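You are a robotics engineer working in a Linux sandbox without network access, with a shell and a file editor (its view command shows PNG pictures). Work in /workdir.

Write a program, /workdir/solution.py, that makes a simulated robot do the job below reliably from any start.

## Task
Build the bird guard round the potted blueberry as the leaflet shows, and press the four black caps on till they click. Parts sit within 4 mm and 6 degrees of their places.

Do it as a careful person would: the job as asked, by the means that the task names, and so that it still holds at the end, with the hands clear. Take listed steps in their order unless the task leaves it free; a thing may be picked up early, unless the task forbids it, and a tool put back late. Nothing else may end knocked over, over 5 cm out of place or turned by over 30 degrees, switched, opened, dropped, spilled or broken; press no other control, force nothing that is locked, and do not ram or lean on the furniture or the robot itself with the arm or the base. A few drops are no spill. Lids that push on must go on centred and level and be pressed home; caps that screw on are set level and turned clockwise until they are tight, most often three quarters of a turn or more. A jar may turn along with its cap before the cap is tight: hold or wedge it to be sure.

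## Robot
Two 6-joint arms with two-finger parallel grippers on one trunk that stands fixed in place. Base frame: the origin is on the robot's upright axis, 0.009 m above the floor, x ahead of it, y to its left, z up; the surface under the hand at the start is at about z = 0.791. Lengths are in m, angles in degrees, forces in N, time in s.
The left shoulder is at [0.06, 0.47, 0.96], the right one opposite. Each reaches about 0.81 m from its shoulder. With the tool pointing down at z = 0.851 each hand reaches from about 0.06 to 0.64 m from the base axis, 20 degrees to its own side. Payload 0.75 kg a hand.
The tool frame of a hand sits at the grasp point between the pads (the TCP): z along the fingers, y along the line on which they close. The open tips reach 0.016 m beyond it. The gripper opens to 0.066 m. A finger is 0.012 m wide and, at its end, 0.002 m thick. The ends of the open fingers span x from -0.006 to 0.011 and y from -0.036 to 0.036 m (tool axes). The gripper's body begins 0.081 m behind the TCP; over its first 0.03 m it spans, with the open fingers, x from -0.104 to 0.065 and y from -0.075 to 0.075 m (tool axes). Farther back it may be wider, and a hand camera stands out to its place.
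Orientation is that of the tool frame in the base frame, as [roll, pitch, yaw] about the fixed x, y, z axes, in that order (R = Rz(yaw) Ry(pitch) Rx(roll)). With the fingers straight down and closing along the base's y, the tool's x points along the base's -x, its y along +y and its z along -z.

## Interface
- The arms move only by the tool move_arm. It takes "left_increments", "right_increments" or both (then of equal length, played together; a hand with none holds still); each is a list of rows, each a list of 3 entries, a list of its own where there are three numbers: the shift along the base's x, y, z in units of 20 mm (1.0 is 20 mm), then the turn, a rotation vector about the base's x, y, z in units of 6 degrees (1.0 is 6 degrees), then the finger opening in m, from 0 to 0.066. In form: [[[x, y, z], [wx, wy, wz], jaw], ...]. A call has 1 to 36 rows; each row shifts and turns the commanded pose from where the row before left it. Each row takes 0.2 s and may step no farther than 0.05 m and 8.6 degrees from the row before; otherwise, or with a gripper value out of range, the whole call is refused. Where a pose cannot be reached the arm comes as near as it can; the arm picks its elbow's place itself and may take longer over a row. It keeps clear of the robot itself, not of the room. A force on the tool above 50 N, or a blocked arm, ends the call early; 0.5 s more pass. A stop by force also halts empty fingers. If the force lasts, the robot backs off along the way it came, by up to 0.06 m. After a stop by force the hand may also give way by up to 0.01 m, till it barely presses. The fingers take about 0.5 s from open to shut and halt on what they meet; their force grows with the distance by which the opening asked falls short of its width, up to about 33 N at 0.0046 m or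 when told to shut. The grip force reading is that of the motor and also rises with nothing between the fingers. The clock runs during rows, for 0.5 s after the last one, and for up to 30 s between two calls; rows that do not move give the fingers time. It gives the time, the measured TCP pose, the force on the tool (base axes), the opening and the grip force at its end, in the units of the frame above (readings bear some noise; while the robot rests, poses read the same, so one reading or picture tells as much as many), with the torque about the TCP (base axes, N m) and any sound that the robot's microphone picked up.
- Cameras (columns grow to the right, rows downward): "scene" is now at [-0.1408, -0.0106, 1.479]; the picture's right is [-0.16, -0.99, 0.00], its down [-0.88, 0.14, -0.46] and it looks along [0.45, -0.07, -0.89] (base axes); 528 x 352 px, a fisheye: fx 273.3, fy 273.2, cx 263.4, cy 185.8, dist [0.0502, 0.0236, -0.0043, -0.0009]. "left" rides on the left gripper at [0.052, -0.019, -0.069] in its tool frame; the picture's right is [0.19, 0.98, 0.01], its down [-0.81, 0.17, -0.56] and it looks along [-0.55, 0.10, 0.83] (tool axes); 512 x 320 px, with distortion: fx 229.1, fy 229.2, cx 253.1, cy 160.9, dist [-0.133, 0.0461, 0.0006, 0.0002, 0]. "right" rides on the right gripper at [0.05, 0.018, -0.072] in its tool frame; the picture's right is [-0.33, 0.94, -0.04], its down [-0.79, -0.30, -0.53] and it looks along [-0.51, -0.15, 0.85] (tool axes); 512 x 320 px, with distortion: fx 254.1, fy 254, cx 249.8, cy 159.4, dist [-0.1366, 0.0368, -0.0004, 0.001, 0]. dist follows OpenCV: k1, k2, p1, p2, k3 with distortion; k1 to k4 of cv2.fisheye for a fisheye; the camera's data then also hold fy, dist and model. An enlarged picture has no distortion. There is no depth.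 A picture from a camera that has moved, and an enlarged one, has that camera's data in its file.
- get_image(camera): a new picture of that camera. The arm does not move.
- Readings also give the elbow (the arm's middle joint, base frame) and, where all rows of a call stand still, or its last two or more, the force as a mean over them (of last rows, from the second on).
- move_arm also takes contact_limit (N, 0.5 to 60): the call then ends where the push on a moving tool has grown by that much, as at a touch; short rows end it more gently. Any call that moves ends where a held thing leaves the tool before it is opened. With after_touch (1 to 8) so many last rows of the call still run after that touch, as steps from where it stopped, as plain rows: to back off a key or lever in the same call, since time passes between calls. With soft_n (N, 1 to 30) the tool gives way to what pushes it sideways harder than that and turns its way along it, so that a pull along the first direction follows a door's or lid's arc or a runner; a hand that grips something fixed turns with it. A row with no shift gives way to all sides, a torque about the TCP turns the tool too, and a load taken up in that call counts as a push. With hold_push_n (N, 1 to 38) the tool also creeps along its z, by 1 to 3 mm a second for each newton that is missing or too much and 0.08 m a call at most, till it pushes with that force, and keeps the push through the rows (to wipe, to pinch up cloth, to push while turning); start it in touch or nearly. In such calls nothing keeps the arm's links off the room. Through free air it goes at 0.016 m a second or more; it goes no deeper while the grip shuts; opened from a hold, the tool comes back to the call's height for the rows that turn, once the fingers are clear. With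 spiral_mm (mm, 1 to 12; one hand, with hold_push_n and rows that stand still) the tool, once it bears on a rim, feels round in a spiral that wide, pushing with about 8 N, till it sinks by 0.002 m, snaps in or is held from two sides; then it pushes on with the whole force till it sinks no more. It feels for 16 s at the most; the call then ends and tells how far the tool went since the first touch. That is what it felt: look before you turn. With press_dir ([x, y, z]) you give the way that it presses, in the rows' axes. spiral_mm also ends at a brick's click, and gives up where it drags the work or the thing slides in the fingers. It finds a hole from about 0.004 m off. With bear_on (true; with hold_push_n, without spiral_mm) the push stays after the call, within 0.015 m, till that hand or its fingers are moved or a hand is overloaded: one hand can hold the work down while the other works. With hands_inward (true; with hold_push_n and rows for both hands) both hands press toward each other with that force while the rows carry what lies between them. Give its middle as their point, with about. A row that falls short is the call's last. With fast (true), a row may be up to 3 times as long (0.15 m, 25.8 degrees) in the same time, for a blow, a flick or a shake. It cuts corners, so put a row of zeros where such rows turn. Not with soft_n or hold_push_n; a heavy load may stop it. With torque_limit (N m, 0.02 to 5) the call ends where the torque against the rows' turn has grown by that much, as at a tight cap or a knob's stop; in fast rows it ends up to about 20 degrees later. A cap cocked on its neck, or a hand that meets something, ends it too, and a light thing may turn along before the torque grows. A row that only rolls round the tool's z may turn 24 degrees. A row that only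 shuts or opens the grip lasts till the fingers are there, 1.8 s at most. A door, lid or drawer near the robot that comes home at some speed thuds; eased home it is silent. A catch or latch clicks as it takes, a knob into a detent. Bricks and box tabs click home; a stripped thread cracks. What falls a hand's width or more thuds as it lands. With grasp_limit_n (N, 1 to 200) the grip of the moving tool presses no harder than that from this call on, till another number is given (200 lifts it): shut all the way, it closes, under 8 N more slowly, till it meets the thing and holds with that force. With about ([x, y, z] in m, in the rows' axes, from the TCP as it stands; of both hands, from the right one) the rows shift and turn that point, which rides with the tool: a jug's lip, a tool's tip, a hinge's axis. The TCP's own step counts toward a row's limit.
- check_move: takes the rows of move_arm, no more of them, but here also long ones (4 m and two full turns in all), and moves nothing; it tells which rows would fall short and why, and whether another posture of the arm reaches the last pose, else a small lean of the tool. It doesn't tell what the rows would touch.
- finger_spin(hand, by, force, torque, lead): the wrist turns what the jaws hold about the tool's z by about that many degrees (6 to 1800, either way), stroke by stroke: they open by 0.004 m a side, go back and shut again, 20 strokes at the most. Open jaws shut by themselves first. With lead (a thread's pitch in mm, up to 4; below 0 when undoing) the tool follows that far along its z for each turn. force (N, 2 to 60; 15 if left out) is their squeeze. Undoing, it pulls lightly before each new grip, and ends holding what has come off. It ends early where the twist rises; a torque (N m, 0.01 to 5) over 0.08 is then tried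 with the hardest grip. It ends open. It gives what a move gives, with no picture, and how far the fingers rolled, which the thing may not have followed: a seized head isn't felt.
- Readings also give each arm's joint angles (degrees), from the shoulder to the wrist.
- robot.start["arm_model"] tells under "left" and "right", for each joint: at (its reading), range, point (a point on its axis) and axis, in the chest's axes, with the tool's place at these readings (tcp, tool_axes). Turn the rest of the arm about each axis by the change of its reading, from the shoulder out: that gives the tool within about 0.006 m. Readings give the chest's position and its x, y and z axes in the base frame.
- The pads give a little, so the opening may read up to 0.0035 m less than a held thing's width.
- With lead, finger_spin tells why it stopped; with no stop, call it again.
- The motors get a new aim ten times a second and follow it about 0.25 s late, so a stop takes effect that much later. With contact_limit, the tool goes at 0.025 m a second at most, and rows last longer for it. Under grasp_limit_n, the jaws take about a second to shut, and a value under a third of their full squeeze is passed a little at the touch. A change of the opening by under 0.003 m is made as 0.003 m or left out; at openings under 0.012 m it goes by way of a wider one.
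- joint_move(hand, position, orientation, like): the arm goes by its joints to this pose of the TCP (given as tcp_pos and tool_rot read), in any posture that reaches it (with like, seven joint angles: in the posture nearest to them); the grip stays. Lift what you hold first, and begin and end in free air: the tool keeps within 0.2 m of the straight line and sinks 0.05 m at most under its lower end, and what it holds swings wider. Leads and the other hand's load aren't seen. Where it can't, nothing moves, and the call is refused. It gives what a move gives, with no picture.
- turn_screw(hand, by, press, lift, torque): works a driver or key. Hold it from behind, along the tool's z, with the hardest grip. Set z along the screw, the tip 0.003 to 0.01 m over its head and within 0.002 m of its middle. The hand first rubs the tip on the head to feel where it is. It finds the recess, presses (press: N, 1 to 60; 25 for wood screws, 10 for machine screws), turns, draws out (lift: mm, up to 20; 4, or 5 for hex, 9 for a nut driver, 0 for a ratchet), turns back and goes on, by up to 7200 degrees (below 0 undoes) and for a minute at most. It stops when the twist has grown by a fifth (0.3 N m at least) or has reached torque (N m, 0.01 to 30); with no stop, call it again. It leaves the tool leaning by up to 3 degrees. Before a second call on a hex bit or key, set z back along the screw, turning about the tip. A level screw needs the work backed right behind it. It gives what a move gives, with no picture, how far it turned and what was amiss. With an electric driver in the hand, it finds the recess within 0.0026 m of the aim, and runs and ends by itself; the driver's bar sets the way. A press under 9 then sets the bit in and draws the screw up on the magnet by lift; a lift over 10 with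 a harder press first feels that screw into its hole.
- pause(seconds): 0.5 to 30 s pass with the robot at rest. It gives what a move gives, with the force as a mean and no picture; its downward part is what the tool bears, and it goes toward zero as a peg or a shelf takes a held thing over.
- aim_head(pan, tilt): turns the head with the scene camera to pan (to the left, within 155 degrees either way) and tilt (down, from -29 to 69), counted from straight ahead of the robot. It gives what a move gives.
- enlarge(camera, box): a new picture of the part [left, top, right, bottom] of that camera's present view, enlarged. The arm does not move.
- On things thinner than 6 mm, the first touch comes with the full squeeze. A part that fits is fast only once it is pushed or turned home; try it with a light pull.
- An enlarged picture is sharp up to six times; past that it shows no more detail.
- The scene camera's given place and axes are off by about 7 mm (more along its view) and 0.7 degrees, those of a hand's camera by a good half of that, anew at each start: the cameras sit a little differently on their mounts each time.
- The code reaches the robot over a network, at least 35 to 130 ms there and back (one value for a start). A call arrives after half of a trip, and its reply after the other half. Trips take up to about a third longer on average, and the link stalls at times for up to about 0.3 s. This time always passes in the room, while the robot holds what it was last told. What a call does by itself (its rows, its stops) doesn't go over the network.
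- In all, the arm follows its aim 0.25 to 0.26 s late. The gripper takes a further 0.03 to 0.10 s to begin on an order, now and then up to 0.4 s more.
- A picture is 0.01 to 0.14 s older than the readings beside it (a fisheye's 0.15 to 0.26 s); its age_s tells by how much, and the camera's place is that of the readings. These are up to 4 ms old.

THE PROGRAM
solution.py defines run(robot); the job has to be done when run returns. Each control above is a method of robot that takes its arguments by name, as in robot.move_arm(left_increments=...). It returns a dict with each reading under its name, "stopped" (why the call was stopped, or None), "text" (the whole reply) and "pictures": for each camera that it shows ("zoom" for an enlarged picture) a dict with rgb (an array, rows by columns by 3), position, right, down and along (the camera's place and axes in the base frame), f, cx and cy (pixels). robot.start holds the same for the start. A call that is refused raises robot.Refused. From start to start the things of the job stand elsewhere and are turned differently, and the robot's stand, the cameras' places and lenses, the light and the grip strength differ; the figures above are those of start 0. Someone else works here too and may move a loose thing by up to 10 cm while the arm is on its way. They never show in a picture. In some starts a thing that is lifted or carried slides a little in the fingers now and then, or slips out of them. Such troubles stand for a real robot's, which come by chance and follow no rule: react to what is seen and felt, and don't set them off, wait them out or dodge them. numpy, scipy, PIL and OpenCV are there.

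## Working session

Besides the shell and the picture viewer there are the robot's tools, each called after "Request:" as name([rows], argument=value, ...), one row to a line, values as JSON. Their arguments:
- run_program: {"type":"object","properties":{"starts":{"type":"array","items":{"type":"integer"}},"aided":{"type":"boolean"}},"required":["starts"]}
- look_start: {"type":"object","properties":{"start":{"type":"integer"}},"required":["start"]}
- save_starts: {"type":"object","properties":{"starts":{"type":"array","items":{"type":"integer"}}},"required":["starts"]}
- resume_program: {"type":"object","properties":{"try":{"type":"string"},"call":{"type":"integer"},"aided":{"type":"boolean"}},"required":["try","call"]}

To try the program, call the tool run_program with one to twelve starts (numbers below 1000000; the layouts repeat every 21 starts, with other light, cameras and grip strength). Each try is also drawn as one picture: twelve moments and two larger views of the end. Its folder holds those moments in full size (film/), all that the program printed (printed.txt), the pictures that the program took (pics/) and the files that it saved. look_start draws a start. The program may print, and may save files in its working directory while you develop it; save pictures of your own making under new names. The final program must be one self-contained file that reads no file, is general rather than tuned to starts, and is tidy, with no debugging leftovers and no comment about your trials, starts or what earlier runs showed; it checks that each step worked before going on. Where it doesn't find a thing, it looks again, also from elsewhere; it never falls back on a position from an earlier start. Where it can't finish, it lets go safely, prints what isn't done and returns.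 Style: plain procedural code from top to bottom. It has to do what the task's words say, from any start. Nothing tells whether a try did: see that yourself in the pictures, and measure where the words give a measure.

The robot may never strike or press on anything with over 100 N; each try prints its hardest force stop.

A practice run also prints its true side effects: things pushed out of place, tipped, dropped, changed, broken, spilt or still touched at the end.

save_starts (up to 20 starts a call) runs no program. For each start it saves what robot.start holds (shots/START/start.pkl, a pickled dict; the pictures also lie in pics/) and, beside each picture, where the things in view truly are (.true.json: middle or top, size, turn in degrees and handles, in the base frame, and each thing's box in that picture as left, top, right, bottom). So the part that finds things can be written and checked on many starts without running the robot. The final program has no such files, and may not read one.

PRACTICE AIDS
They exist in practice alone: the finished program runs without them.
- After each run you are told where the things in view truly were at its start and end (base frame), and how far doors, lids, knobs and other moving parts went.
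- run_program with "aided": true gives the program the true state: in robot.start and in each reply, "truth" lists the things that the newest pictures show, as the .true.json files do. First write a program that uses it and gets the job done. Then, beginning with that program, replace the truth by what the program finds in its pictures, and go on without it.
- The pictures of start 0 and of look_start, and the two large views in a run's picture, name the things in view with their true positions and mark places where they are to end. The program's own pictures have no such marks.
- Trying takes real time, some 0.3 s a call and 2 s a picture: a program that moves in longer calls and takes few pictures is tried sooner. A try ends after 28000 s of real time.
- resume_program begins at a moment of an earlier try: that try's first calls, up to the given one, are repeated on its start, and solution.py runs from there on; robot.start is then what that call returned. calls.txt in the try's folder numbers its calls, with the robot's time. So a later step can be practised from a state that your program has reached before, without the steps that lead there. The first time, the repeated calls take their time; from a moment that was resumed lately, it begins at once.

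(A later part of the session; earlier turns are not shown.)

```bash
cd /workdir && cat src/f_plan.py src/h_main.py
```

```text
# ---------------------------------------------------------------- choosing grips

# In mm: a part's width between the jaws, by how much they open wider, and how far it sinks into its seat.
WIDTH = {'base': 35.5, 'saucer': 2, 'plant': 53.8, 'post': 22.2, 'panel': 3.8, 'roof': 20.4, 'cap': 25.5, 'scarer': 51}
SPARE = {'base': 16, 'saucer': 11, 'plant': 14, 'post': 18, 'panel': 13, 'roof': 18, 'cap': 12, 'scarer': 15}
DEPTH = {'base': 0, 'saucer': 26, 'plant': 23, 'post': 26, 'panel': 163, 'roof': 21, 'cap': 16, 'scarer': 27}
DETOUR = 1.5  # the cost of a hand-over or of putting a part down on the way
HOPELESS = 8


def pointing(tilt, bearing=0):
    """The tool, tilted from straight down toward that bearing."""
    return turn(Z, bearing) @ turn(Y, 180 - np.asarray(tilt))


def square_grips(kind):
    """Tool poses in the part's frame that close squarely on it, each with a cost."""
    if kind == 'base':
        tilt, side = grid((0, 15, 30, 45), (-1, 1))
        return shift(0, side * mm(72), mm(30)) @ pointing(tilt), tilt / 200
    if kind == 'saucer':
        tilt, side = grid((0, 12, 24, 35, 45), (-1, 1))
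        wall = shift(0, side * mm(32.3), mm(14.5)) @ turn(X, -15 * side)
        return wall @ pointing(tilt) @ shift(-0.003, 0, -0.01), (tilt / 50) ** 2
    if kind == 'plant':
        tilt = np.arange(44, 70, 4)
        return shift(z=mm(53)) @ pointing(tilt), 0.0 * tilt
    if kind == 'post':
        tilt, height, back = grid((25, 35, 45, 55, 65, 75), (75, 100, 125, 155), (0, 0.009))
        return shift(z=mm(height)) @ pointing(tilt) @ shift(z=-back), height / 400 + 100 * back
    if kind == 'panel':
        tilt, offset = grid(np.arange(15, 90, 10), (-36, -18, 0, 18, 36, 56))
        return shift(0, -mm(offset), mm(PANEL_TOP - 5)) @ pointing(tilt, 90) @ shift(-0.002, 0, -0.005), \
            (offset / 90) ** 2
    if kind == 'roof':
        tilt, bearing = grid((10, 20, 30, 38, 45, 50), np.arange(0, 90, 15))
        return shift(z=mm(21)) @ pointing(tilt, bearing) @ shift(-0.003, 0, -0.005), (tilt / 80) ** 2
    if kind == 'scarer':
        tilt, bearing = grid(np.arange(20, 75, 8), np.arange(0, 60, 15))
        return shift(z=mm(64)) @ pointing(tilt, bearing) @ shift(-0.003, 0, 0.002), 0.0 * tilt
    tilt = np.arange(15, 170, 10)
    return shift(z=mm(21)) @ pointing(tilt) @ shift(-0.004, 0, -0.01), ((tilt - 40) / 110) ** 2


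def grips(kind):
    """The square grips and, at a higher cost, askew ones for a panel or cap that is hard to get at."""
    square, costs = square_grips(kind)
    if kind == 'panel':
        askew, extra = np.concatenate([square @ turn(X, angle) for angle in (-6, 6)]), np.tile(costs, 2)
    elif kind == 'cap':
        skew, tilt = grid(span(90, 15), np.arange(-175, 180, 7))
        askew = shift(z=mm(np.where(abs(skew) > 30, 15.5, 21))) @ turn(X, skew) @ pointing(tilt) @ shift(-0.004, 0, -0.012)
        extra = abs(skew) / 60
    else:
        return square, costs
    return np.concatenate([square, askew]), np.r_[costs, extra + 2.5]


def jaw_gap(kind, grip):
    """The opening with which the jaws go round a part, or let it go."""
    width = mm(WIDTH[kind])
    if kind == 'cap':
        points = apply(inv(grip), shapes[kind]['skin'])
        width = 2 * np.abs(points[np.abs(points[:, X] - 0.004) < 0.016, Y]).max()
    return min(width + mm(SPARE[kind]), OPEN)


def twins(kind, pose):
    """The poses that a part's symmetry makes the same."""
    if kind not in FOLD and lean(pose) > 20:
        pose = pose @ turn(Z, heading(pose[Z]))
    return pose @ turn(Z, np.arange(0, 360, FOLD.get(kind, 10)))


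def drawn_back(kind, tool):
    """Where the open hand is clear of the part."""
    return shift(z=0.03) @ tool @ shift(z=-0.02) if kind == 'panel' else tool @ shift(z=-0.05)


def effort(hand, kind, tools, lift):
    """The strain of reaching these tool poses, and of lifting from them."""
    q = np.array([inverse(hand, T) for T in
                  (drawn_back(kind, tools), tools, shift(z=lift / 2) @ tools, shift(z=lift) @ tools)])
    return strain(q).max(0) + (np.abs(np.diff(q, axis=0)).max((0, -1)) / 40) ** 4


def clearance(moving, points, obstacles):
    return min(gap(cloud(moving), obstacles, 0.02), gap(points, barrier(moving), 0.02))


def crowding(hand, kind, pose, grip, lift, points, obstacles):
    """The cost of how near the arm comes to things as it takes a part from this pose, or leaves it there."""
    tool, part = pose @ grip, [{'kind': kind, 'pose': pose}]
    back, up = drawn_back(kind, tool), min(lift, 0.04)
    wide, shut = jaw_gap(kind, grip), mm(WIDTH[kind])
    fingers, palm = 0.02, 0.004 + clearance(gripper_things(hand, tool, shut)[2:], cloud(part), barrier(part))
    for T, opening in ((tool, shut), (tool, wide), (nudge(tool, between(tool, back) / 2), wide), (back, wide),
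                       (shift(z=up / 2) @ tool, shut), (shift(z=up) @ tool, shut)):
        moving = gripper_things(hand, T, opening)
        fingers = min(fingers, clearance(moving[:2], points, obstacles))
        palm = min(palm, clearance(moving[2:], points, obstacles))
        if fingers < -0.001 or palm < 0.0005:
            return np.inf
    forearms = [arm_things(hand, q, wide)[-1] for q in inverse(hand, np.array([tool, back]))]
    if gap(cloud(forearms), obstacles) < 0:
        return np.inf
    tight = np.maximum(0, [1 - fingers / 0.007, 1.2 - palm / 0.014])
    return np.sum(tight ** 2 + tight ** 8)


def off_the_floor(hand, tools, opening, heights):
    """A quick test of which tool poses keep the fingertips and the camera above the bench and board."""
    marks = np.vstack([block((-3, 11), (-1, 1), [16]) * [0.001, opening / 2 + 0.002, 0.001],
                       arms[hand]['mount'][:3, 3] + [0.02, 0, 0]])
    points = marks @ tools[:, :3, :3].transpose(0, 2, 1) + tools[:, None, :3, 3]
    return (points[..., Z] > height_at(heights, points)).all(1)


def reach_costs(hand, part, grip, poses, lifts, heights):
    """The cost of holding a part in each of these poses, if nothing stands in the way."""
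    kind, tools, costs = part['kind'], poses @ grip, np.full(len(poses), np.inf)
    sound = (tools[:, Z, Z] < 0.1) & (np.abs(tools[:, Z, Y]) < 0.4)
    if kind == 'cap':
        sound &= off_the_floor(hand, tools, jaw_gap(kind, grip), heights)
    costs[sound] = effort(hand, kind, tools[sound], np.broadcast_to(lifts, len(poses))[sound])
    if holder(part) == hand:
        costs += np.abs(inverse(hand, tools) - arms[hand]['q']).max(-1) / 500
    return costs


def appraise(hand, part, grip, stops, points, obstacles, heights):
    """Ever closer lower bounds on the cost of a trip with this grip. The last one comes with a pose for each stop."""
    kind, tables, trip = part['kind'], [], []
    for poses, lifts, extra in stops:
        tables.append(extra + reach_costs(hand, part, grip, poses, lifts, heights))
        yield sum(table.min() for table in tables), None
    for table, (poses, lifts, _) in zip(tables, stops):
        checked = set()
        while (best := table.argmin()) not in checked:
            checked.add(best)
            lift = np.broadcast_to(lifts, len(poses))[best]
            table[best] += crowding(hand, kind, poses[best], grip, lift, points, obstacles)
            yield sum(table.min() for table in tables), None
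        trip.append(poses[best])
    yield sum(table.min() for table in tables), trip


def cheapest(hand, part, choice, stops, limit=HOPELESS + 4):
    """The best grip of a choice for a trip. A stop offers poses for the part, their lifts and their costs.

    Gives the cost, the grip's number and a pose for each stop."""
    scene = cloud(without(things, part)), barrier(surroundings(part)), relief(0)
    appraisals = [appraise(hand, part, grip, stops, *scene) for grip in choice[0]]
    bounds, trips = np.zeros(len(appraisals)), {}
    for _ in range(12000):
        g = (choice[1] + bounds).argmin()
        if choice[1][g] + bounds[g] > limit:
            break
        if trips.get(g):
            return choice[1][g] + bounds[g], g, trips[g]
        bounds[g], trips[g] = next(appraisals[g])
    return np.inf, g, None


def depth(kind, seat):
    """How far a part sinks into a seat, which may also be one of the board's holders."""
    return mm(DEPTH[kind] if seat[Z, 3] > state['board height'] + 0.003 else HOLDER_TOP)


def seat_stop(kind, seat):
    """Deep in its seat, a part may be let go a little early, where the posts leave the hand no room."""
    poses = twins(kind, seat)
    number, early = grid(range(len(poses)), np.arange(0, depth(kind, seat) / 3.6, 0.01))
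    return shift(z=early) @ poses[number], depth(kind, seat) + 0.012 - early, early / 0.03


def hand_over_plans(hand, part, seat, choice, fetch):
    """Ways to pass the part in the air to the other hand, which takes it from the opposite side."""
    kind, taker = part['kind'], OTHER[hand]
    second, second_costs = square_grips(kind)
    x, y, z, yaw = grid((0.22, 0.28, 0.34), span(0.08, 0.08), (0.1, 0.16), np.arange(0, 360, 90))
    meetings = shift(x, y, z + state['board height']) @ turn(Z, yaw)
    opening = jaw_gap(kind, second[0])
    givers = [gripper_things(hand, grip, opening) for grip in choice[0]]
    found = 0
    while found < 4 and np.isfinite(second_costs).sum() > len(second) / 2:
        onward, s, _ = cheapest(taker, part, (second, second_costs), [seat_stop(kind, seat)], HOPELESS)
        if onward == np.inf:  # then the part has to be handed back, to a better grip
            onward, s, _ = cheapest(taker, part, (second, second_costs), [(meetings, 0, HOPELESS)])
        second_costs[s] = np.inf
        opposite = turn(Z, 180) @ second[s]
        other = gripper_things(taker, opposite, opening)
        room = np.array([clearance(giver, cloud(other), barrier(other)) for giver in givers])
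        costs = choice[1] + np.where(room < 0.005, np.inf, (1 - room / 0.02) ** 2)
        cost, g, poses = cheapest(hand, part, (choice[0], costs),
                                  fetch + [(meetings, 0, effort(taker, kind, meetings @ opposite, 0))])
        found += cost < np.inf or onward == np.inf
        yield {'cost': cost + onward + DETOUR, 'way': 'hand over', 'hand': hand, 'grip': choice[0][g], 'poses': poses,
               'next grip': second[s]}


def free_spots(part):
    """Places on the board before the base where there is room to put the part down."""
    x, y = grid((-115, -85), span(240, 60))
    spots = apply(state['board']['pose'], mm(np.c_[x, y, 0 * x]))
    obstacles = barrier(without(things, part, state['board']))
    room = np.array([gap(spot[None] + [0, 0, 0.01], obstacles, 0.1) for spot in spots])
    return spots[room > min(0.05, 0.9 * room.max())]


def put_down_plans(hand, part, seat, choice, fetch):
    """Ways to put the part down so that it can be taken up with a better grip, or by the other hand."""
    kind, spots = part['kind'], free_spots(part)
    grip, costs = square_grips(kind)
    ways = lying([0, *FALLEN[kind]], 30)[11:] if kind == 'cap' else stances(kind)[::2]
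    poses = np.array([twins(kind, pose) for stance in ways for pose in resting(kind, stance, spots, relief())])
    tools = poses[:, :, None] @ grip
    sound = (tools[..., Z, Z] < -0.6) & (np.abs(tools[..., Z, Y]) < (0.05 if kind == 'cap' else 0.4))
    hope = np.full(len(poses), np.inf)
    for taker in SIDE:
        seating = [cheapest(taker, part, (g[None], c[None]), [seat_stop(kind, seat)])[0] for g, c in zip(grip, costs)]
        taking = np.where(sound, strain(inverse(taker, tools)), np.inf)
        hope = np.minimum(hope, (taking + np.minimum(seating, HOPELESS)).min((1, 2)))
    for _ in range(4):
        stop = poses.reshape(-1, 4, 4), 0.03, np.repeat(hope, poses.shape[1])
        cost, g, trip = cheapest(hand, part, choice, fetch + [stop], 2 * HOPELESS)
        if cost == np.inf:
            return
        chosen = np.abs(poses - trip[-1]).max((2, 3)).min(1).argmin()
        stops = [(poses[chosen], 0.035, 0), seat_stop(kind, seat)]
        onward = min(HOPELESS + 4, *(cheapest(taker, part, (grip, costs), stops)[0] for taker in SIDE))
        yield {'cost': cost - hope[chosen] + onward + DETOUR, 'way': 'put down', 'hand': hand, 'grip': choice[0][g],
               'poses': trip}
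        if onward < hope[chosen] + 1.5:
            return
        hope[chosen] = onward


def headroom(part, seat):
    """How far a part has to be lifted to be free."""
    miss = seat[:3, 3] - part['pose'][:3, 3]
    return max(0.035, (miss[Z] + depth(part['kind'], seat) + 0.012) * (np.linalg.norm(miss[:2]) < 0.025))


def plan(parts, seat):
    """The best next trip for one of these parts toward the seat."""
    plans, trips = [], []
    for part in parts:
        kind, hand = part['kind'], holder(part)
        if hand:
            trips.append((hand, part, seat, (arms[hand]['grip'][None], np.zeros(1)), []))
        else:
            fetch = twins(kind, part['pose']), headroom(part, seat), 0
            trips += [(hand, part, seat, grips(kind), [fetch]) for hand in SIDE]
    trips = [trip for trip in trips if not trip[4] or cheapest(*trip[:2], *trip[3:])[0] < np.inf]
    for hand, part, _, choice, fetch in trips:
        cost, g, poses = cheapest(hand, part, choice, fetch + [seat_stop(part['kind'], seat)])
        plans.append({'cost': cost, 'way': 'seat', 'hand': hand, 'grip': choice[0][g], 'poses': poses, 'part': part})
    if plans and min(p['cost'] for p in plans) > DETOUR + 0.7:
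        for trip in trips:
            detours = hand_over_plans if trip[1]['kind'] in ('post', 'panel') else put_down_plans
            plans += [dict(p, part=trip[1]) for p in detours(*trip)]
    if not plans or min(p['cost'] for p in plans) == np.inf:
        for part in parts:
            part['lost'] = not holder(part)
        raise Setback(f"no hand can take the {parts[0]['kind']} to its place")
    return min(plans, key=lambda p: p['cost'])


def seats():
    """Each part's pose on the base in the leaflet's order, the far ones first."""
    corners = [(PITCH, PITCH), (PITCH, -PITCH), (-PITCH, -PITCH), (-PITCH, PITCH)]
    roof = BASE_FLOOR + POST_SHOULDER
    order = [('saucer', 0, 0, BASE_FLOOR, 0), ('plant', 0, 0, BASE_FLOOR + SAUCER_FLOOR, 0)]
    order += [('post', x, y, BASE_FLOOR, 0) for x, y in corners]
    order += [('panel', PITCH, 0, BASE_TOP, yaw) for yaw in (0, -90, 90, 180)]
    order += [('roof', 0, 0, roof, 0)] + [('cap', x, y, roof + ROOF_PLATE, 0) for x, y in corners]
    order += [('scarer', 0, 0, roof + ROOF_PLATE, 0)]
    return [(kind, turn(Z, yaw) @ shift(*mm([x, y, z]))) for kind, x, y, z, yaw in order]


def best_stand():
    """The pose near its present one in which the arms best get the panels into all sides of the base."""
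    base, (grip, costs) = things[0], square_grips('panel')
    posts = [{'kind': kind, 'pose': base['pose'] @ seat} for kind, seat in seats() if kind == 'post']
    sides = [seat_stop(kind, base['pose'] @ seat) for kind, seat in seats() if kind == 'panel']
    scene = cloud(posts), barrier(posts)
    costs = costs[:, None] + [[crowding('left', 'panel', pose, g, 0, *scene) for pose in sides[0][0]] for g in grip]
    obstacles = barrier(without(things, base, state['board']))
    x, y, yaw = grid(span(0.03, 0.015)[:3], span(0.03, 0.015), span(24, 8))
    best = np.inf, base['pose']
    for pose, distance, angle in zip(shift(x, y) @ base['pose'] @ turn(Z, yaw), np.hypot(x, y), np.abs(yaw)):
        moved = distance + angle > 0
        if distance < 0.035 and (not moved or gap(body({'kind': 'base', 'pose': pose}), obstacles) > 0.012):
            cost = moved + 10 * distance + (angle / 22) ** 3
            for poses, lifts, extra in sides:
                tools = pose @ inv(base['pose']) @ poses @ grip[:, None]
                efforts = [effort(hand, 'panel', tools, lifts) for hand in SIDE]
                cost += min(HOPELESS, (costs + extra + efforts).min())
            best = min(best, (cost, pose), key=lambda pair: pair[0])
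    return best[1]
# ---------------------------------------------------------------- the job

def wake(robot):
    """Take the first readings and raise both arms out of the view."""
    start = robot.start
    state.update({'robot': robot, 'lens': dict(start['pictures']), 'head error': np.eye(4), 'clicks': 0,
                  'board height': 0.81, 'keep high': True, 'in vain': [], 'searches': 0})
    for hand in SIDE:
        mount = inv(read_pose(start, hand)) @ given_pose(start['pictures'][hand])
        arms[hand] = {'shoulder': shift(*shoulder(hand)), 'offsets': np.zeros(6), 'flex': np.zeros(6),
                      'given mount': mount, 'mount': mount, 'jaw': OPEN, 'held': None, 'slipped': False}
    take_readings(start)
    draw_robot()
    draw_kit(0.00102)
    for hand, arm in arms.items():
        arm['command'] = resting_command(hand)
        drawn_in = np.r_[arm['q'][0], REST[1:5], arm['q'][5]]
        drive(hand, np.vstack([np.linspace(a, b, int(stride(hand, a, b) / 0.03) + 2)[1:]
                               for a, b in ((arm['q'], drawn_in), (drawn_in, REST))]))


def candidates(kind, seat):
    """The parts to choose from: one in a hand, else one at the seat, else any that could topple, else all."""
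    if not loose(kind):
        take_stock()
    if not loose(kind):
        search(kind)
    if not loose(kind):
        state['searches'] += 1
        raise Setback(f'no loose {kind} is to be found')
    held = [part for part in loose(kind) if holder(part)]
    there = [part for part in loose(kind) if stands_at(part, place(kind, seat))]
    return held or there or astray(kind) or loose(kind)


def carry_on(parts, seat):
    """Take one of these parts one step nearer to the seat."""
    trip = plan(parts, things[0]['pose'] @ seat)
    hand, part, kind = trip['hand'], trip['part'], trip['part']['kind']
    if not holder(part):
        part['pose'] = trip['poses'][0]
        if take(hand, part, trip['grip']):
            lift(hand, headroom(part, place(kind, seat)))
            if kind != 'cap':
                match(part, look(body(part), margin=0.025))
    elif not gripped(hand):
        raise Setback(f'the {kind} has slipped out of the {hand} hand')
    elif trip['way'] == 'hand over':
        hand_over(hand, trip['poses'][-1], trip['next grip'])
    elif trip['way'] == 'put down':
        put_down(hand, trip['poses'][-1])
    else:
        seat_part(hand, seat, trip['poses'][-1])


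def advance(kind, seat):
    """Say whether a part of this kind sits in the seat; if not, bring one nearer."""
    parts = candidates(kind, seat)
    if not holder(parts[0]) and stands_at(parts[0], place(kind, seat)) and sits(parts[0], seat):
        return True
    carry_on(parts, seat)
    return False


def inspect_panels():
    """Look from the side too, since the head cannot tell whether a panel stands in its holder or leans against it."""
    panels = sorted(loose('panel'), key=lambda part: part['pose'][X, 3])
    for hand, panel in zip(SIDE, panels[1:]):
        with suppress(Setback):
            watch(hand, panel)
    views = look(cloud(panels)) if panels else []
    for panel in panels:
        with suppress(Setback):
            match(panel, views)


def rack_panels():
    """Take a panel that could topple one step nearer to an empty holder; say whether none is left."""
    empty = [pose for pose in holder_poses('panel')
             if not any(in_holder(part, pose) and not holder(part) for part in loose('panel'))]
    if not astray('panel') and not any(map(holder, loose('panel'))):
        return True
    state['seat'] = inv(things[0]['pose']) @ empty[0]
    carry_on(candidates('panel', state['seat']), state['seat'])
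    return False


def take_stock():
    """After a setback, draw both arms back and see afresh where everything is."""
    for hand, arm in arms.items():
        if arm['held'] is things[0]:
            let_go(hand)
            things[0]['pose'] = on_board(things[0]['pose'])
        if arm['held'] and not gripped(hand):
            things[:] = without(things, arm['held'])
            with suppress(Setback):
                let_go(hand)
        with suppress(Setback):
            if arm['held']:
                glide(hand, shift(z=headroom(arm['held'], things[0]['pose'] @ state['seat'])) @ tool_pose(hand))
            else:
                rest(hand)
    view, board = overview(), state['board']
    board['pose'] = best_match([view], 'board', [board['pose']], leeway(2, 0, 0, 0.7), blockers(board))[0]
    if not follow_guard([view]):
        pose, score = find_base(view)
        if score > SURE['base']:
            move_group(guard(), on_board(likest('base', pose, things[0]['pose'])))
            follow_guard([view])
    if not any(arm['held'] for arm in arms.values()):
        survey(view)


def persevere(step, *arguments):
    """Repeat a step till it says that it is done, and take stock after each setback."""
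    for _ in range(20):
        try:
            if step(*arguments):
                return
        except Setback as trouble:
            print(f'Setback: {trouble}.')
            with suppress(Setback):
                take_stock()
    raise Setback('twenty attempts were not enough')


def leave_off():
    """Set down what the hands still hold, and draw them back."""
    for hand, arm in arms.items():
        with suppress(Setback):
            if arm['held']:
                lay_aside(hand)
        with suppress(Setback):
            rest(hand)


def run(robot):
    fitted = 0
    try:
        wake(robot)
        face_board()
        survey(calibrate())
        for kind in filter(missing, ('plant', 'post', 'panel')):
            search(kind)
        inspect_panels()
        persevere(rack_panels)
        persevere(move_base)
        for kind, state['seat'] in seats():
            persevere(advance, kind, state['seat'])
            fitted += 1
        print('The bird guard is built, and all four caps have clicked.')
    except (Setback, robot.Refused) as trouble:
        print(f"Stopped, since {trouble}. Not fitted: {', '.join(kind for kind, _ in seats()[fitted:])}.")
    if things:
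        leave_off()
```

```bash
cd /workdir && cat src/g_skills.py
```

```text
# ---------------------------------------------------------------- measuring on the way

# How a part may sit in its seat: mm sideways and upward, degrees of tilt and yaw.
PLAY = {'saucer': (3, 2, 3, 0), 'plant': (2, 2, 2, 0), 'post': (0.5, 6, 0.4, 1), 'panel': (0.5, 10, 0.3, 0.3),
        'roof': (1.5, 3, 1.5, 1), 'scarer': (1, 4, 3, 0)}


def likest(kind, pose, wanted):
    """Of the poses that the part's symmetry makes the same, the one nearest to that wanted."""
    M = inv(pose) @ wanted
    angle, fold = heading([M[X, X] + M[Y, Y], M[Y, X] - M[X, Y]]), FOLD.get(kind, 0.01)
    return pose @ turn(Z, fold * round(angle / fold))


def slippage(hand):
    """Typical steps of the part between the fingers."""
    rock = 0.008 if arms[hand]['held']['kind'] in ('post', 'panel') else 0.02
    return np.diag([0.003, 0.001, 0.003, rock, 0.07, rock]) @ np.kron(np.eye(2), tool_pose(hand)[:3, :3].T)


def hold(hand, part):
    arms[hand].update(held=part, grip=inv(part['pose']) @ tool_pose(hand))


def squared(part, tool):
    """The part's pose, with the faces of a post or panel laid flat between the pads."""
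    if part['kind'] not in ('post', 'panel'):
        return part['pose']
    M = inv(tool) @ part['pose']
    normal = M[:3, np.abs(M[Y, :2]).argmax()]
    M = nudge(np.eye(4), [0, 0, 0, *np.cross(normal, [0, normal[Y], 0])]) @ M
    return tool @ shift(y=-M[Y, 3]) @ M


def match_held(hand, views):
    """The best match for a held part; if that is poor, it may have turned far in the fingers."""
    part, tool = arms[hand]['held'], tool_pose(hand)
    kind, hiding, guess = part['kind'], blockers(part), squared(part, tool)
    guesses = guess @ turn(Z, span(16, 8) if kind == 'scarer' else [0])
    pose, score = best_match(views, kind, guesses, slippage(hand), hiding, tool[:3, 3])
    if score < SURE[kind] + 0.1:
        swing, skew = grid(span(45, 15), span(30, 30) if kind == 'cap' else [0])
        guesses = tool @ turn(Z, skew) @ turn(Y, swing) @ inv(tool) @ guess
        freedom = slippage(hand) * np.c_[[2, 2, 2, 4, 2, 4]]
        turned, better = best_match(views, kind, guesses, freedom, hiding, tool[:3, 3])
        if better > score + 0.06:
            return turned, better
    return pose, score


def match_loose(part, views):
    """The best match for a part that is left to itself.

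    A cap may have rolled, a panel's foot may stand beside its holder, and anything else may be cocked."""
    kind, hiding = part['kind'], blockers(part)
    pose, score = match_standing(views, kind, part['pose'], hiding)
    others = []
    if kind == 'cap':
        others = [cap_near(view, middle_of(part), 0.021, hiding)[0] for view in views]
    elif kind == 'panel':
        others = pose @ shift(z=mm(PANEL_TOP)) @ turn(Y, [-5, 5]) @ shift(z=-mm(PANEL_TOP))
    for other, better in (match_standing(views, kind, guess, hiding) for guess in others):
        if better > score + 0.03 * (kind == 'panel'):
            pose, score = other, better
    if kind not in ('base', 'cap'):
        cocked, better = best_match(views, kind, [part['pose']], leeway(4, 4, 3, 3), hiding)
        points = body(dict(part, pose=cocked))
        floor = np.minimum(height_at(relief(), points), state['board height'])
        if better > score + 0.06 and np.all(points[:, Z] > floor - 0.003):
            return cocked, better
    return pose, score


def match(part, views, freedom=None):
    """Bring a part's pose up to date, whether it is held, loose, or left with just that freedom."""
    kind, hand = part['kind'], holder(part)
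    if hand:
        pose, score = match_held(hand, views)
    elif freedom is None:
        pose, score = match_loose(part, views)
    else:
        pose, score = best_match(views, kind, [part['pose']], freedom, blockers(part))
    part['lost'] = score < SURE[kind] - 0.05
    if part['lost']:
        raise Setback(f'the {kind} is not seen where it should be')
    part['pose'] = likest(kind, pose, part['pose'])
    if hand:
        hold(hand, part)


def bearer(kind, seat):
    """The part of the guard on which a part sits."""
    under = [t for t in guard() if t['kind'] == {'cap': 'post', 'scarer': 'roof'}.get(kind, 'base')]
    return min(under, key=lambda t: np.linalg.norm((t['pose'] - things[0]['pose'] @ seat)[:2, 3]))


def place(kind, seat):
    """Where a seat is now."""
    pose, under = things[0]['pose'] @ seat, bearer(kind, seat)
    if under is not things[0]:
        pose[:2, 3] = apply(under['pose'], [0, 0, pose[Z, 3] - under['pose'][Z, 3]])[:2]
    return pose


def on_board(pose):
    return shift(z=state['board height'] - pose[Z, 3]) @ upright(pose)


def follow_guard(views, *along):
    """Follow the guard if it has been pushed a little; say whether its base was seen well."""
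    base = things[0]
    pose, score = best_match(views, 'base', [base['pose']], leeway(0.7, 0, 0, 0.3), blockers(base))
    pushed, better = best_match(views, 'base', [base['pose']], leeway(5, 0, 0, 1.5), blockers(base))
    if better > score + 0.12:
        pose, score = pushed, better
    if score > SURE['base']:
        move_group([*guard(), *along], pose)
    return score > SURE['base']


def measure(part, seat):
    """Measure a part and the guard in the same pictures; give the step from the part to its seat."""
    kind, hand, under = part['kind'], holder(part), bearer(part['kind'], seat)
    mouth = apply(place(kind, seat), mm(block((-25, 25), (-25, 25), (DEPTH[kind] - 35, DEPTH[kind]))))
    views, whole = look(np.vstack([body(part), mouth])), look(body(things[0]), ['scene'])
    follow_guard(whole, *[part] * (not hand))
    own = [part], slippage(hand) if hand else leeway(*PLAY[kind])
    match(part, views, own[1])
    fit(views + whole, [(guard(), leeway(1, 0.1, 0, 0.3)), own], blockers(), (6, 4, 3, 2))
    if under is not things[0]:
        top = {'kind': 'pin' if kind == 'cap' else 'roof', 'pose': under['pose']}
        hiding = blockers(under) + [top]
        top['pose'], score = best_match(views, top['kind'], [top['pose']], leeway(1.5, 0, 0, 0), hiding[:-1])
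        if score > 0.35:
            fit(views, [([top], leeway(1, 0, 0, 0)), own], hiding)
            under['pose'] = top['pose']
    if hand:
        hold(hand, part)
    return between(part['pose'], likest(kind, place(kind, seat), part['pose']))


def is_home(part, seat):
    miss = measure(part, seat)
    return np.linalg.norm(miss[:3]) < 0.0035 and np.linalg.norm(miss[3:]) < np.radians(4.5)


def sits(part, seat):
    """Check whether a part that was left at this seat is home in it, and if so count it to the guard.

    In doubt, look again with the arms out of the head's way."""
    kind, left_at = part['kind'], part['pose']
    with suppress(Setback):
        part['fitted'] = part.get('clicked') if kind == 'cap' else is_home(part, seat)
    if not part.get('fitted') and kind != 'cap':
        part['pose'] = left_at
        for hand in SIDE:
            rest(hand)
        watch('left' if (left_at - things[0]['pose'])[Y, 3] > 0 else 'right', part)
        part['fitted'] = is_home(part, seat)
    if part['fitted'] and kind in ('post', 'panel'):
        part['pose'] = place(kind, seat)
    return part['fitted']


def watch(hand, part, tilts=(40, 52, 64, 76), descent=0):
    """Put the idle hand's camera where it sees the part's lower end, from another side than the head does.

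    It leaves room for that descent of the other hand."""
    other = OTHER[hand]
    target, standing = part['pose'][:3, 3], without(things, part) + arm_things(other)
    lowered = inverse(other, shift(z=-np.linspace(0, descent, 4)) @ tool_pose(other))
    obstacles = barrier(surroundings() + [t for q in lowered for t in arm_things(other, q)])
    marks = apply(part['pose'], shapes[part['kind']]['edges'][::3, :3])
    weights = np.exp((target[Z] - marks[:, Z]) / 0.08)
    head_ray = unit(target - camera_pose('scene')[:3, 3])

    def merit(q):
        eye = forward(hand, q) @ arms[hand]['mount']
        seen = ~hidden(eye[:3, 3], marks, standing + arm_things(hand, q, OPEN))
        shown = len(lens_pixels(hand, eye, marks)) / len(marks) * len(lens_pixels(hand, eye, [target - [0, 0, 0.04]]))
        ray = target - eye[:3, 3]
        return shown * weights[seen].sum() / weights.sum() * np.linalg.norm(np.cross(unit(ray), head_ray)) \
            - np.linalg.norm(ray) - 0.15 * (q is not arms[hand]['q'])

    aim = (target + middle_of(part)) / 2
    choice = viewpoints(hand, aim, heading(target - shoulder(hand)) + span(60, 15), tilts, (0.24, 0.3, 0.38))
    for q in sorted([arms[hand]['q'], *choice], key=merit, reverse=True):
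        if gap(cloud(arm_things(hand, q, OPEN)), obstacles, 0.05) > 0.035:
            if q is not arms[hand]['q']:
                travel(hand, q, OPEN)
            return


def search(kind):
    """Look for a part with the hands' cameras, first where the head's view is blocked.

    A tall part could be anywhere in the hands' way, so then they keep above the whole kit."""
    whole, spots = overview(), bench_spots(0.02).reshape(-1, 3) + [0, 0, 0.005]
    obstacles = barrier(surroundings())
    spots = spots[[gap(spot[None], obstacles) > 0 for spot in spots]]
    open_to_head = framed(whole, spots) & ~hidden(whole['eye'][:3, 3], spots, blockers())
    doubt = np.where(open_to_head, 1, 6)
    near = np.linalg.norm(spots[:, None] - spots, axis=2) < 0.11
    state['keep high'], sought = kind != 'cap', missing(kind)
    while doubt.sum() > 0.1 * len(spots) and missing(kind) == sought:
        best = (near @ doubt).argmax()
        patch, hand = {'kind': 'roof', 'pose': shift(*spots[best])}, 'left' if spots[best, Y] > 0 else 'right'
        doubt[near[best]] = 0
        with suppress(Setback):
            watch(hand, patch, (16, 28, 40, 52) if state['keep high'] else (28, 40, 52, 64))
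        for view in look(body(patch), [hand], 0.04):
            shared = spots[open_to_head & framed(view, spots) & ~hidden(view['eye'][:3, 3], spots, blockers())]
            if len(shared):
                ratios = np.divide(*[colours_at(v, project(v, shared)[None]) for v in (view, whole)])
                view['white'] = whole['white'] * np.median(ratios, axis=(0, 1))
                find_parts(view, kind)
    state['keep high'] = False


# ---------------------------------------------------------------- handling

SQUEEZE = {'saucer': 14, 'plant': 8, 'scarer': 5}  # in N; all else takes the hardest grip


def gripped(hand):
    width = mm(WIDTH[arms[hand]['held']['kind']])
    return not arms[hand]['slipped'] and 0.4 * width < arms[hand]['width'] < 1.3 * width + 0.003


def take(hand, part, grip):
    """Close on a part, unless a second look shows that it lies otherwise."""
    kind, planned = part['kind'], part['pose']
    travel(hand, inverse(hand, drawn_back(kind, planned @ grip)), jaw_gap(kind, grip))
    match(part, look(body(part), margin=0.025))
    change = between(planned, part['pose'])
    if not holder(part) and (np.linalg.norm(change[:3]) > 0.008 or np.linalg.norm(change[3:]) > 0.2):
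        return False
    tool = part['pose'] @ grip
    glide(hand, nudge(tool, 0.7 * between(tool, drawn_back(kind, tool))))
    glide(hand, tool)
    settle(hand, tool, 0.001)
    set_jaw(hand, 0, grasp_limit_n=SQUEEZE.get(kind, 200))
    hold(hand, part)
    if not gripped(hand):
        let_go(hand)
        raise Setback(f'the {hand} hand missed the {kind}')
    return True


def let_go(hand):
    kind = arms[hand]['held']['kind']
    arms[hand]['held'] = None
    set_jaw(hand, jaw_gap(kind, arms[hand]['grip']))
    glide(hand, drawn_back(kind, tool_pose(hand)))


def lift(hand, height):
    feel(hand, shift(z=height) @ forward(hand, arms[hand]['aim']), step=0.005)


def move_base():
    """Slide the base a little if the arms then reach round it better. Say whether that is settled."""
    base, goal = things[0], best_stand()
    grip, costs = grips('base')
    grip, costs = (twins('base', np.eye(4))[:, None] @ grip).reshape(-1, 4, 4), np.tile(costs, 4)
    stops = [(base['pose'][None], 0, 0), (goal[None], 0, 0)]
    cost, g, hand = min((*cheapest(hand, base, (grip, costs), stops)[:2], hand) for hand in SIDE)
    if base.get('slid') or cost == np.inf or np.allclose(goal, base['pose']):
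        return True
    if not take(hand, base, grip[g]):
        return False
    base['slid'] = True
    feel(hand, shift(z=0.001) @ goal @ arms[hand]['grip'], step=0.005)
    let_go(hand)
    base['pose'] = on_board(base['pose'])
    if not follow_guard(look(body(base), margin=0.03)):
        raise Setback('the base is not where it was slid')
    return True


def hand_over(hand, meeting, grip):
    part = arms[hand]['held']
    travel(hand, inverse(hand, meeting @ arms[hand]['grip']))
    part['pose'] = part['pose'] @ turn(Z, 180)
    hold(hand, part)
    take(OTHER[hand], part, grip)
    let_go(hand)


def put_down(hand, pose):
    """Set the held part down in this pose; if it has turned in the fingers, as it hangs."""
    arm, part = arms[hand], arms[hand]['held']
    travel(hand, inverse(hand, shift(z=0.02) @ pose @ arm['grip']))
    with suppress(Setback):
        watch(OTHER[hand], part)
        match(part, look(body(part)))
    if np.linalg.norm(between(part['pose'], pose)[3:]) > 0.1:
        pose = shift(z=body(dict(part, pose=pose))[:, Z].min() - body(part)[:, Z].min()) @ part['pose']
    glide(hand, shift(z=0.001) @ pose @ arm['grip'], step=0.004)
    let_go(hand)


def lay_aside(hand):
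    """Set the held part down on the board, whichever way up it is."""
    part = arms[hand]['held']
    hanging = turn(Z, np.arange(0, 360, 15)) @ part['pose']
    poses = np.concatenate([resting(part['kind'], stance, free_spots(part), relief()) for stance in hanging])
    cost, _, poses = cheapest(hand, part, (arms[hand]['grip'][None], np.zeros(1)), [(poses, 0.03, 0)])
    if cost < np.inf:
        put_down(hand, poses[0])


def line_up(hand, seat, offset):
    """Bring the held part to this offset from its seat, as the cameras see them."""
    arm, part, planned = arms[hand], arms[hand]['held'], arms[hand]['grip']
    for _ in range(3):
        measure(part, seat)
        if np.linalg.norm(between(planned, arm['grip'])[3:]) > 0.2:
            raise Setback(f"the {part['kind']} has turned in the fingers")
        goal = place(part['kind'], seat) @ offset
        miss = between(part['pose'], goal)
        near = np.linalg.norm(miss[:2]) + 0.06 * np.linalg.norm(miss[3:]) < 0.005
        tool = shift(z=0 if near else 0.005) @ goal @ arm['grip']
        glide(hand, tool, step=0.005)
        settle(hand, tool, 0.0007, inv(arm['grip'])[:3, 3])
        if near:
            return


def way_in(hand, kind, seat):
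    """The offsets from its seat through which a part is led in.

    Into a tight socket or holder it dips one corner of its foot, slides to the wall, and stands up there."""
    mouth = depth(kind, seat)
    if kind != 'post' and mouth != mm(HOLDER_TOP):
        above, inside = {'saucer': (-14, -25), 'plant': (-4, -22.5), 'panel': (4, -34)}.get(kind, (4, -9))
        return shift(z=mouth + mm([above, inside]))
    toward = np.sign(apply(inv(seat), shoulder(hand))[:2])
    corner = shift(*toward * mm(POST_HALF if kind == 'post' else [WIDTH[kind] / 2, RAIL_HALF]))
    return [shift(*-toward * mm(inset), mouth + mm(height)) @ corner @ turn(Y, tilt * toward[X])
            @ turn(X, -tilt * toward[Y]) @ inv(corner)
            for inset, height, tilt in ((2, 4, 4), (2, -3, 4), (-1.5, -4, 4), (-1, -7, 0), (0, -13, 0))]


def bear_down(hand, point):
    """Push straight down at this point, harder and harder, till something clicks. Say whether it did."""
    arm, clicks = arms[hand], state['clicks']
    joints, axes = joint_axes(hand, arm['q'])
    slack, per_newton = arm['command'], -GIVE * np.cross(axes, point - joints)[:, Z]
    with suppress(Setback):
        for force in (8, 14, 20, 25, 30, 34, 38, 42, 46, 50):
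            send(hand, [slack + f * per_newton for f in (force - 3, force, force)])
            if state['clicks'] > clicks or (tool_pose(hand) - forward(hand, arm['aim']))[Z, 3] < -0.012:
                break
    send(hand, np.linspace(arm['command'], resting_command(hand), 4)[1:])
    return state['clicks'] > clicks


def press_home(hand, cap):
    """Set the corners of the half-shut fingers on a cap's dome and bear down on it."""
    tilt = np.arange(20, 80, 10)
    touches = shift(0.002, 0, mm(30)) @ pointing(tilt) @ shift(-0.011, 0, -0.016)
    cost, g, poses = cheapest(hand, cap, (touches, ((tilt - 60) / 40) ** 2), [(twins('cap', cap['pose']), 0.015, 0)])
    if cost == np.inf:
        raise Setback(f'the {hand} hand cannot get at the top of the cap')
    tool = poses[0] @ touches[g]
    travel(hand, inverse(hand, shift(z=0.015) @ tool), 0.013)
    settle(hand, shift(z=0.005) @ tool, 0.0007)
    feel(hand, tool)
    cap['clicked'] = bear_down(hand, cap['pose'][:3, 3])
    glide(hand, shift(z=0.015) @ tool)


def seat_part(hand, seat, release):
    """Carry the held part over its seat, put it in, and let go at the pose of release."""
    arm, part = arms[hand], arms[hand]['held']
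    kind, release = part['kind'], inv(things[0]['pose']) @ release
    early = release[Z, 3] - seat[Z, 3]
    seat = shift(z=-early) @ release
    way = way_in(hand, kind, place(kind, seat))
    travel(hand, inverse(hand, shift(z=0.008) @ place(kind, seat) @ way[0] @ arm['grip']))
    watch(OTHER[hand], part, descent=way[0][Z, 3] - early)
    clicks = state['clicks']
    for scope in (0, 0, 0.0008, 0.0012, 0.0012):
        aside = shift(*chance.normal(0, scope, 2))
        line_up(hand, seat, aside @ way[0])
        feel(hand, *[place(kind, seat) @ aside @ offset @ arm['grip'] for offset in way[1:]], step=0.002)
        miss = measure(part, seat)
        if np.linalg.norm(miss[:2]) < (0.002 if kind == 'plant' else 0.007) and -miss[Z] < way[-1][Z, 3] + 0.005:
            break
        lift(hand, way[0][Z, 3] - way[-1][Z, 3] + 0.008)
    else:
        raise Setback(f'the {kind} does not go into its place')
    if -miss[Z] - early > 0.002:
        lift(hand, miss[Z] + early + 0.001 + tool_pose(hand)[Z, 3] - forward(hand, arm['aim'])[Z, 3])
    part['pose'] = likest(kind, place(kind, seat), part['pose'])
    let_go(hand)
    part['clicked'] = kind == 'cap' and state['clicks'] > clicks
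    if kind == 'cap' and not part['clicked']:
        press_home(hand, part)
```

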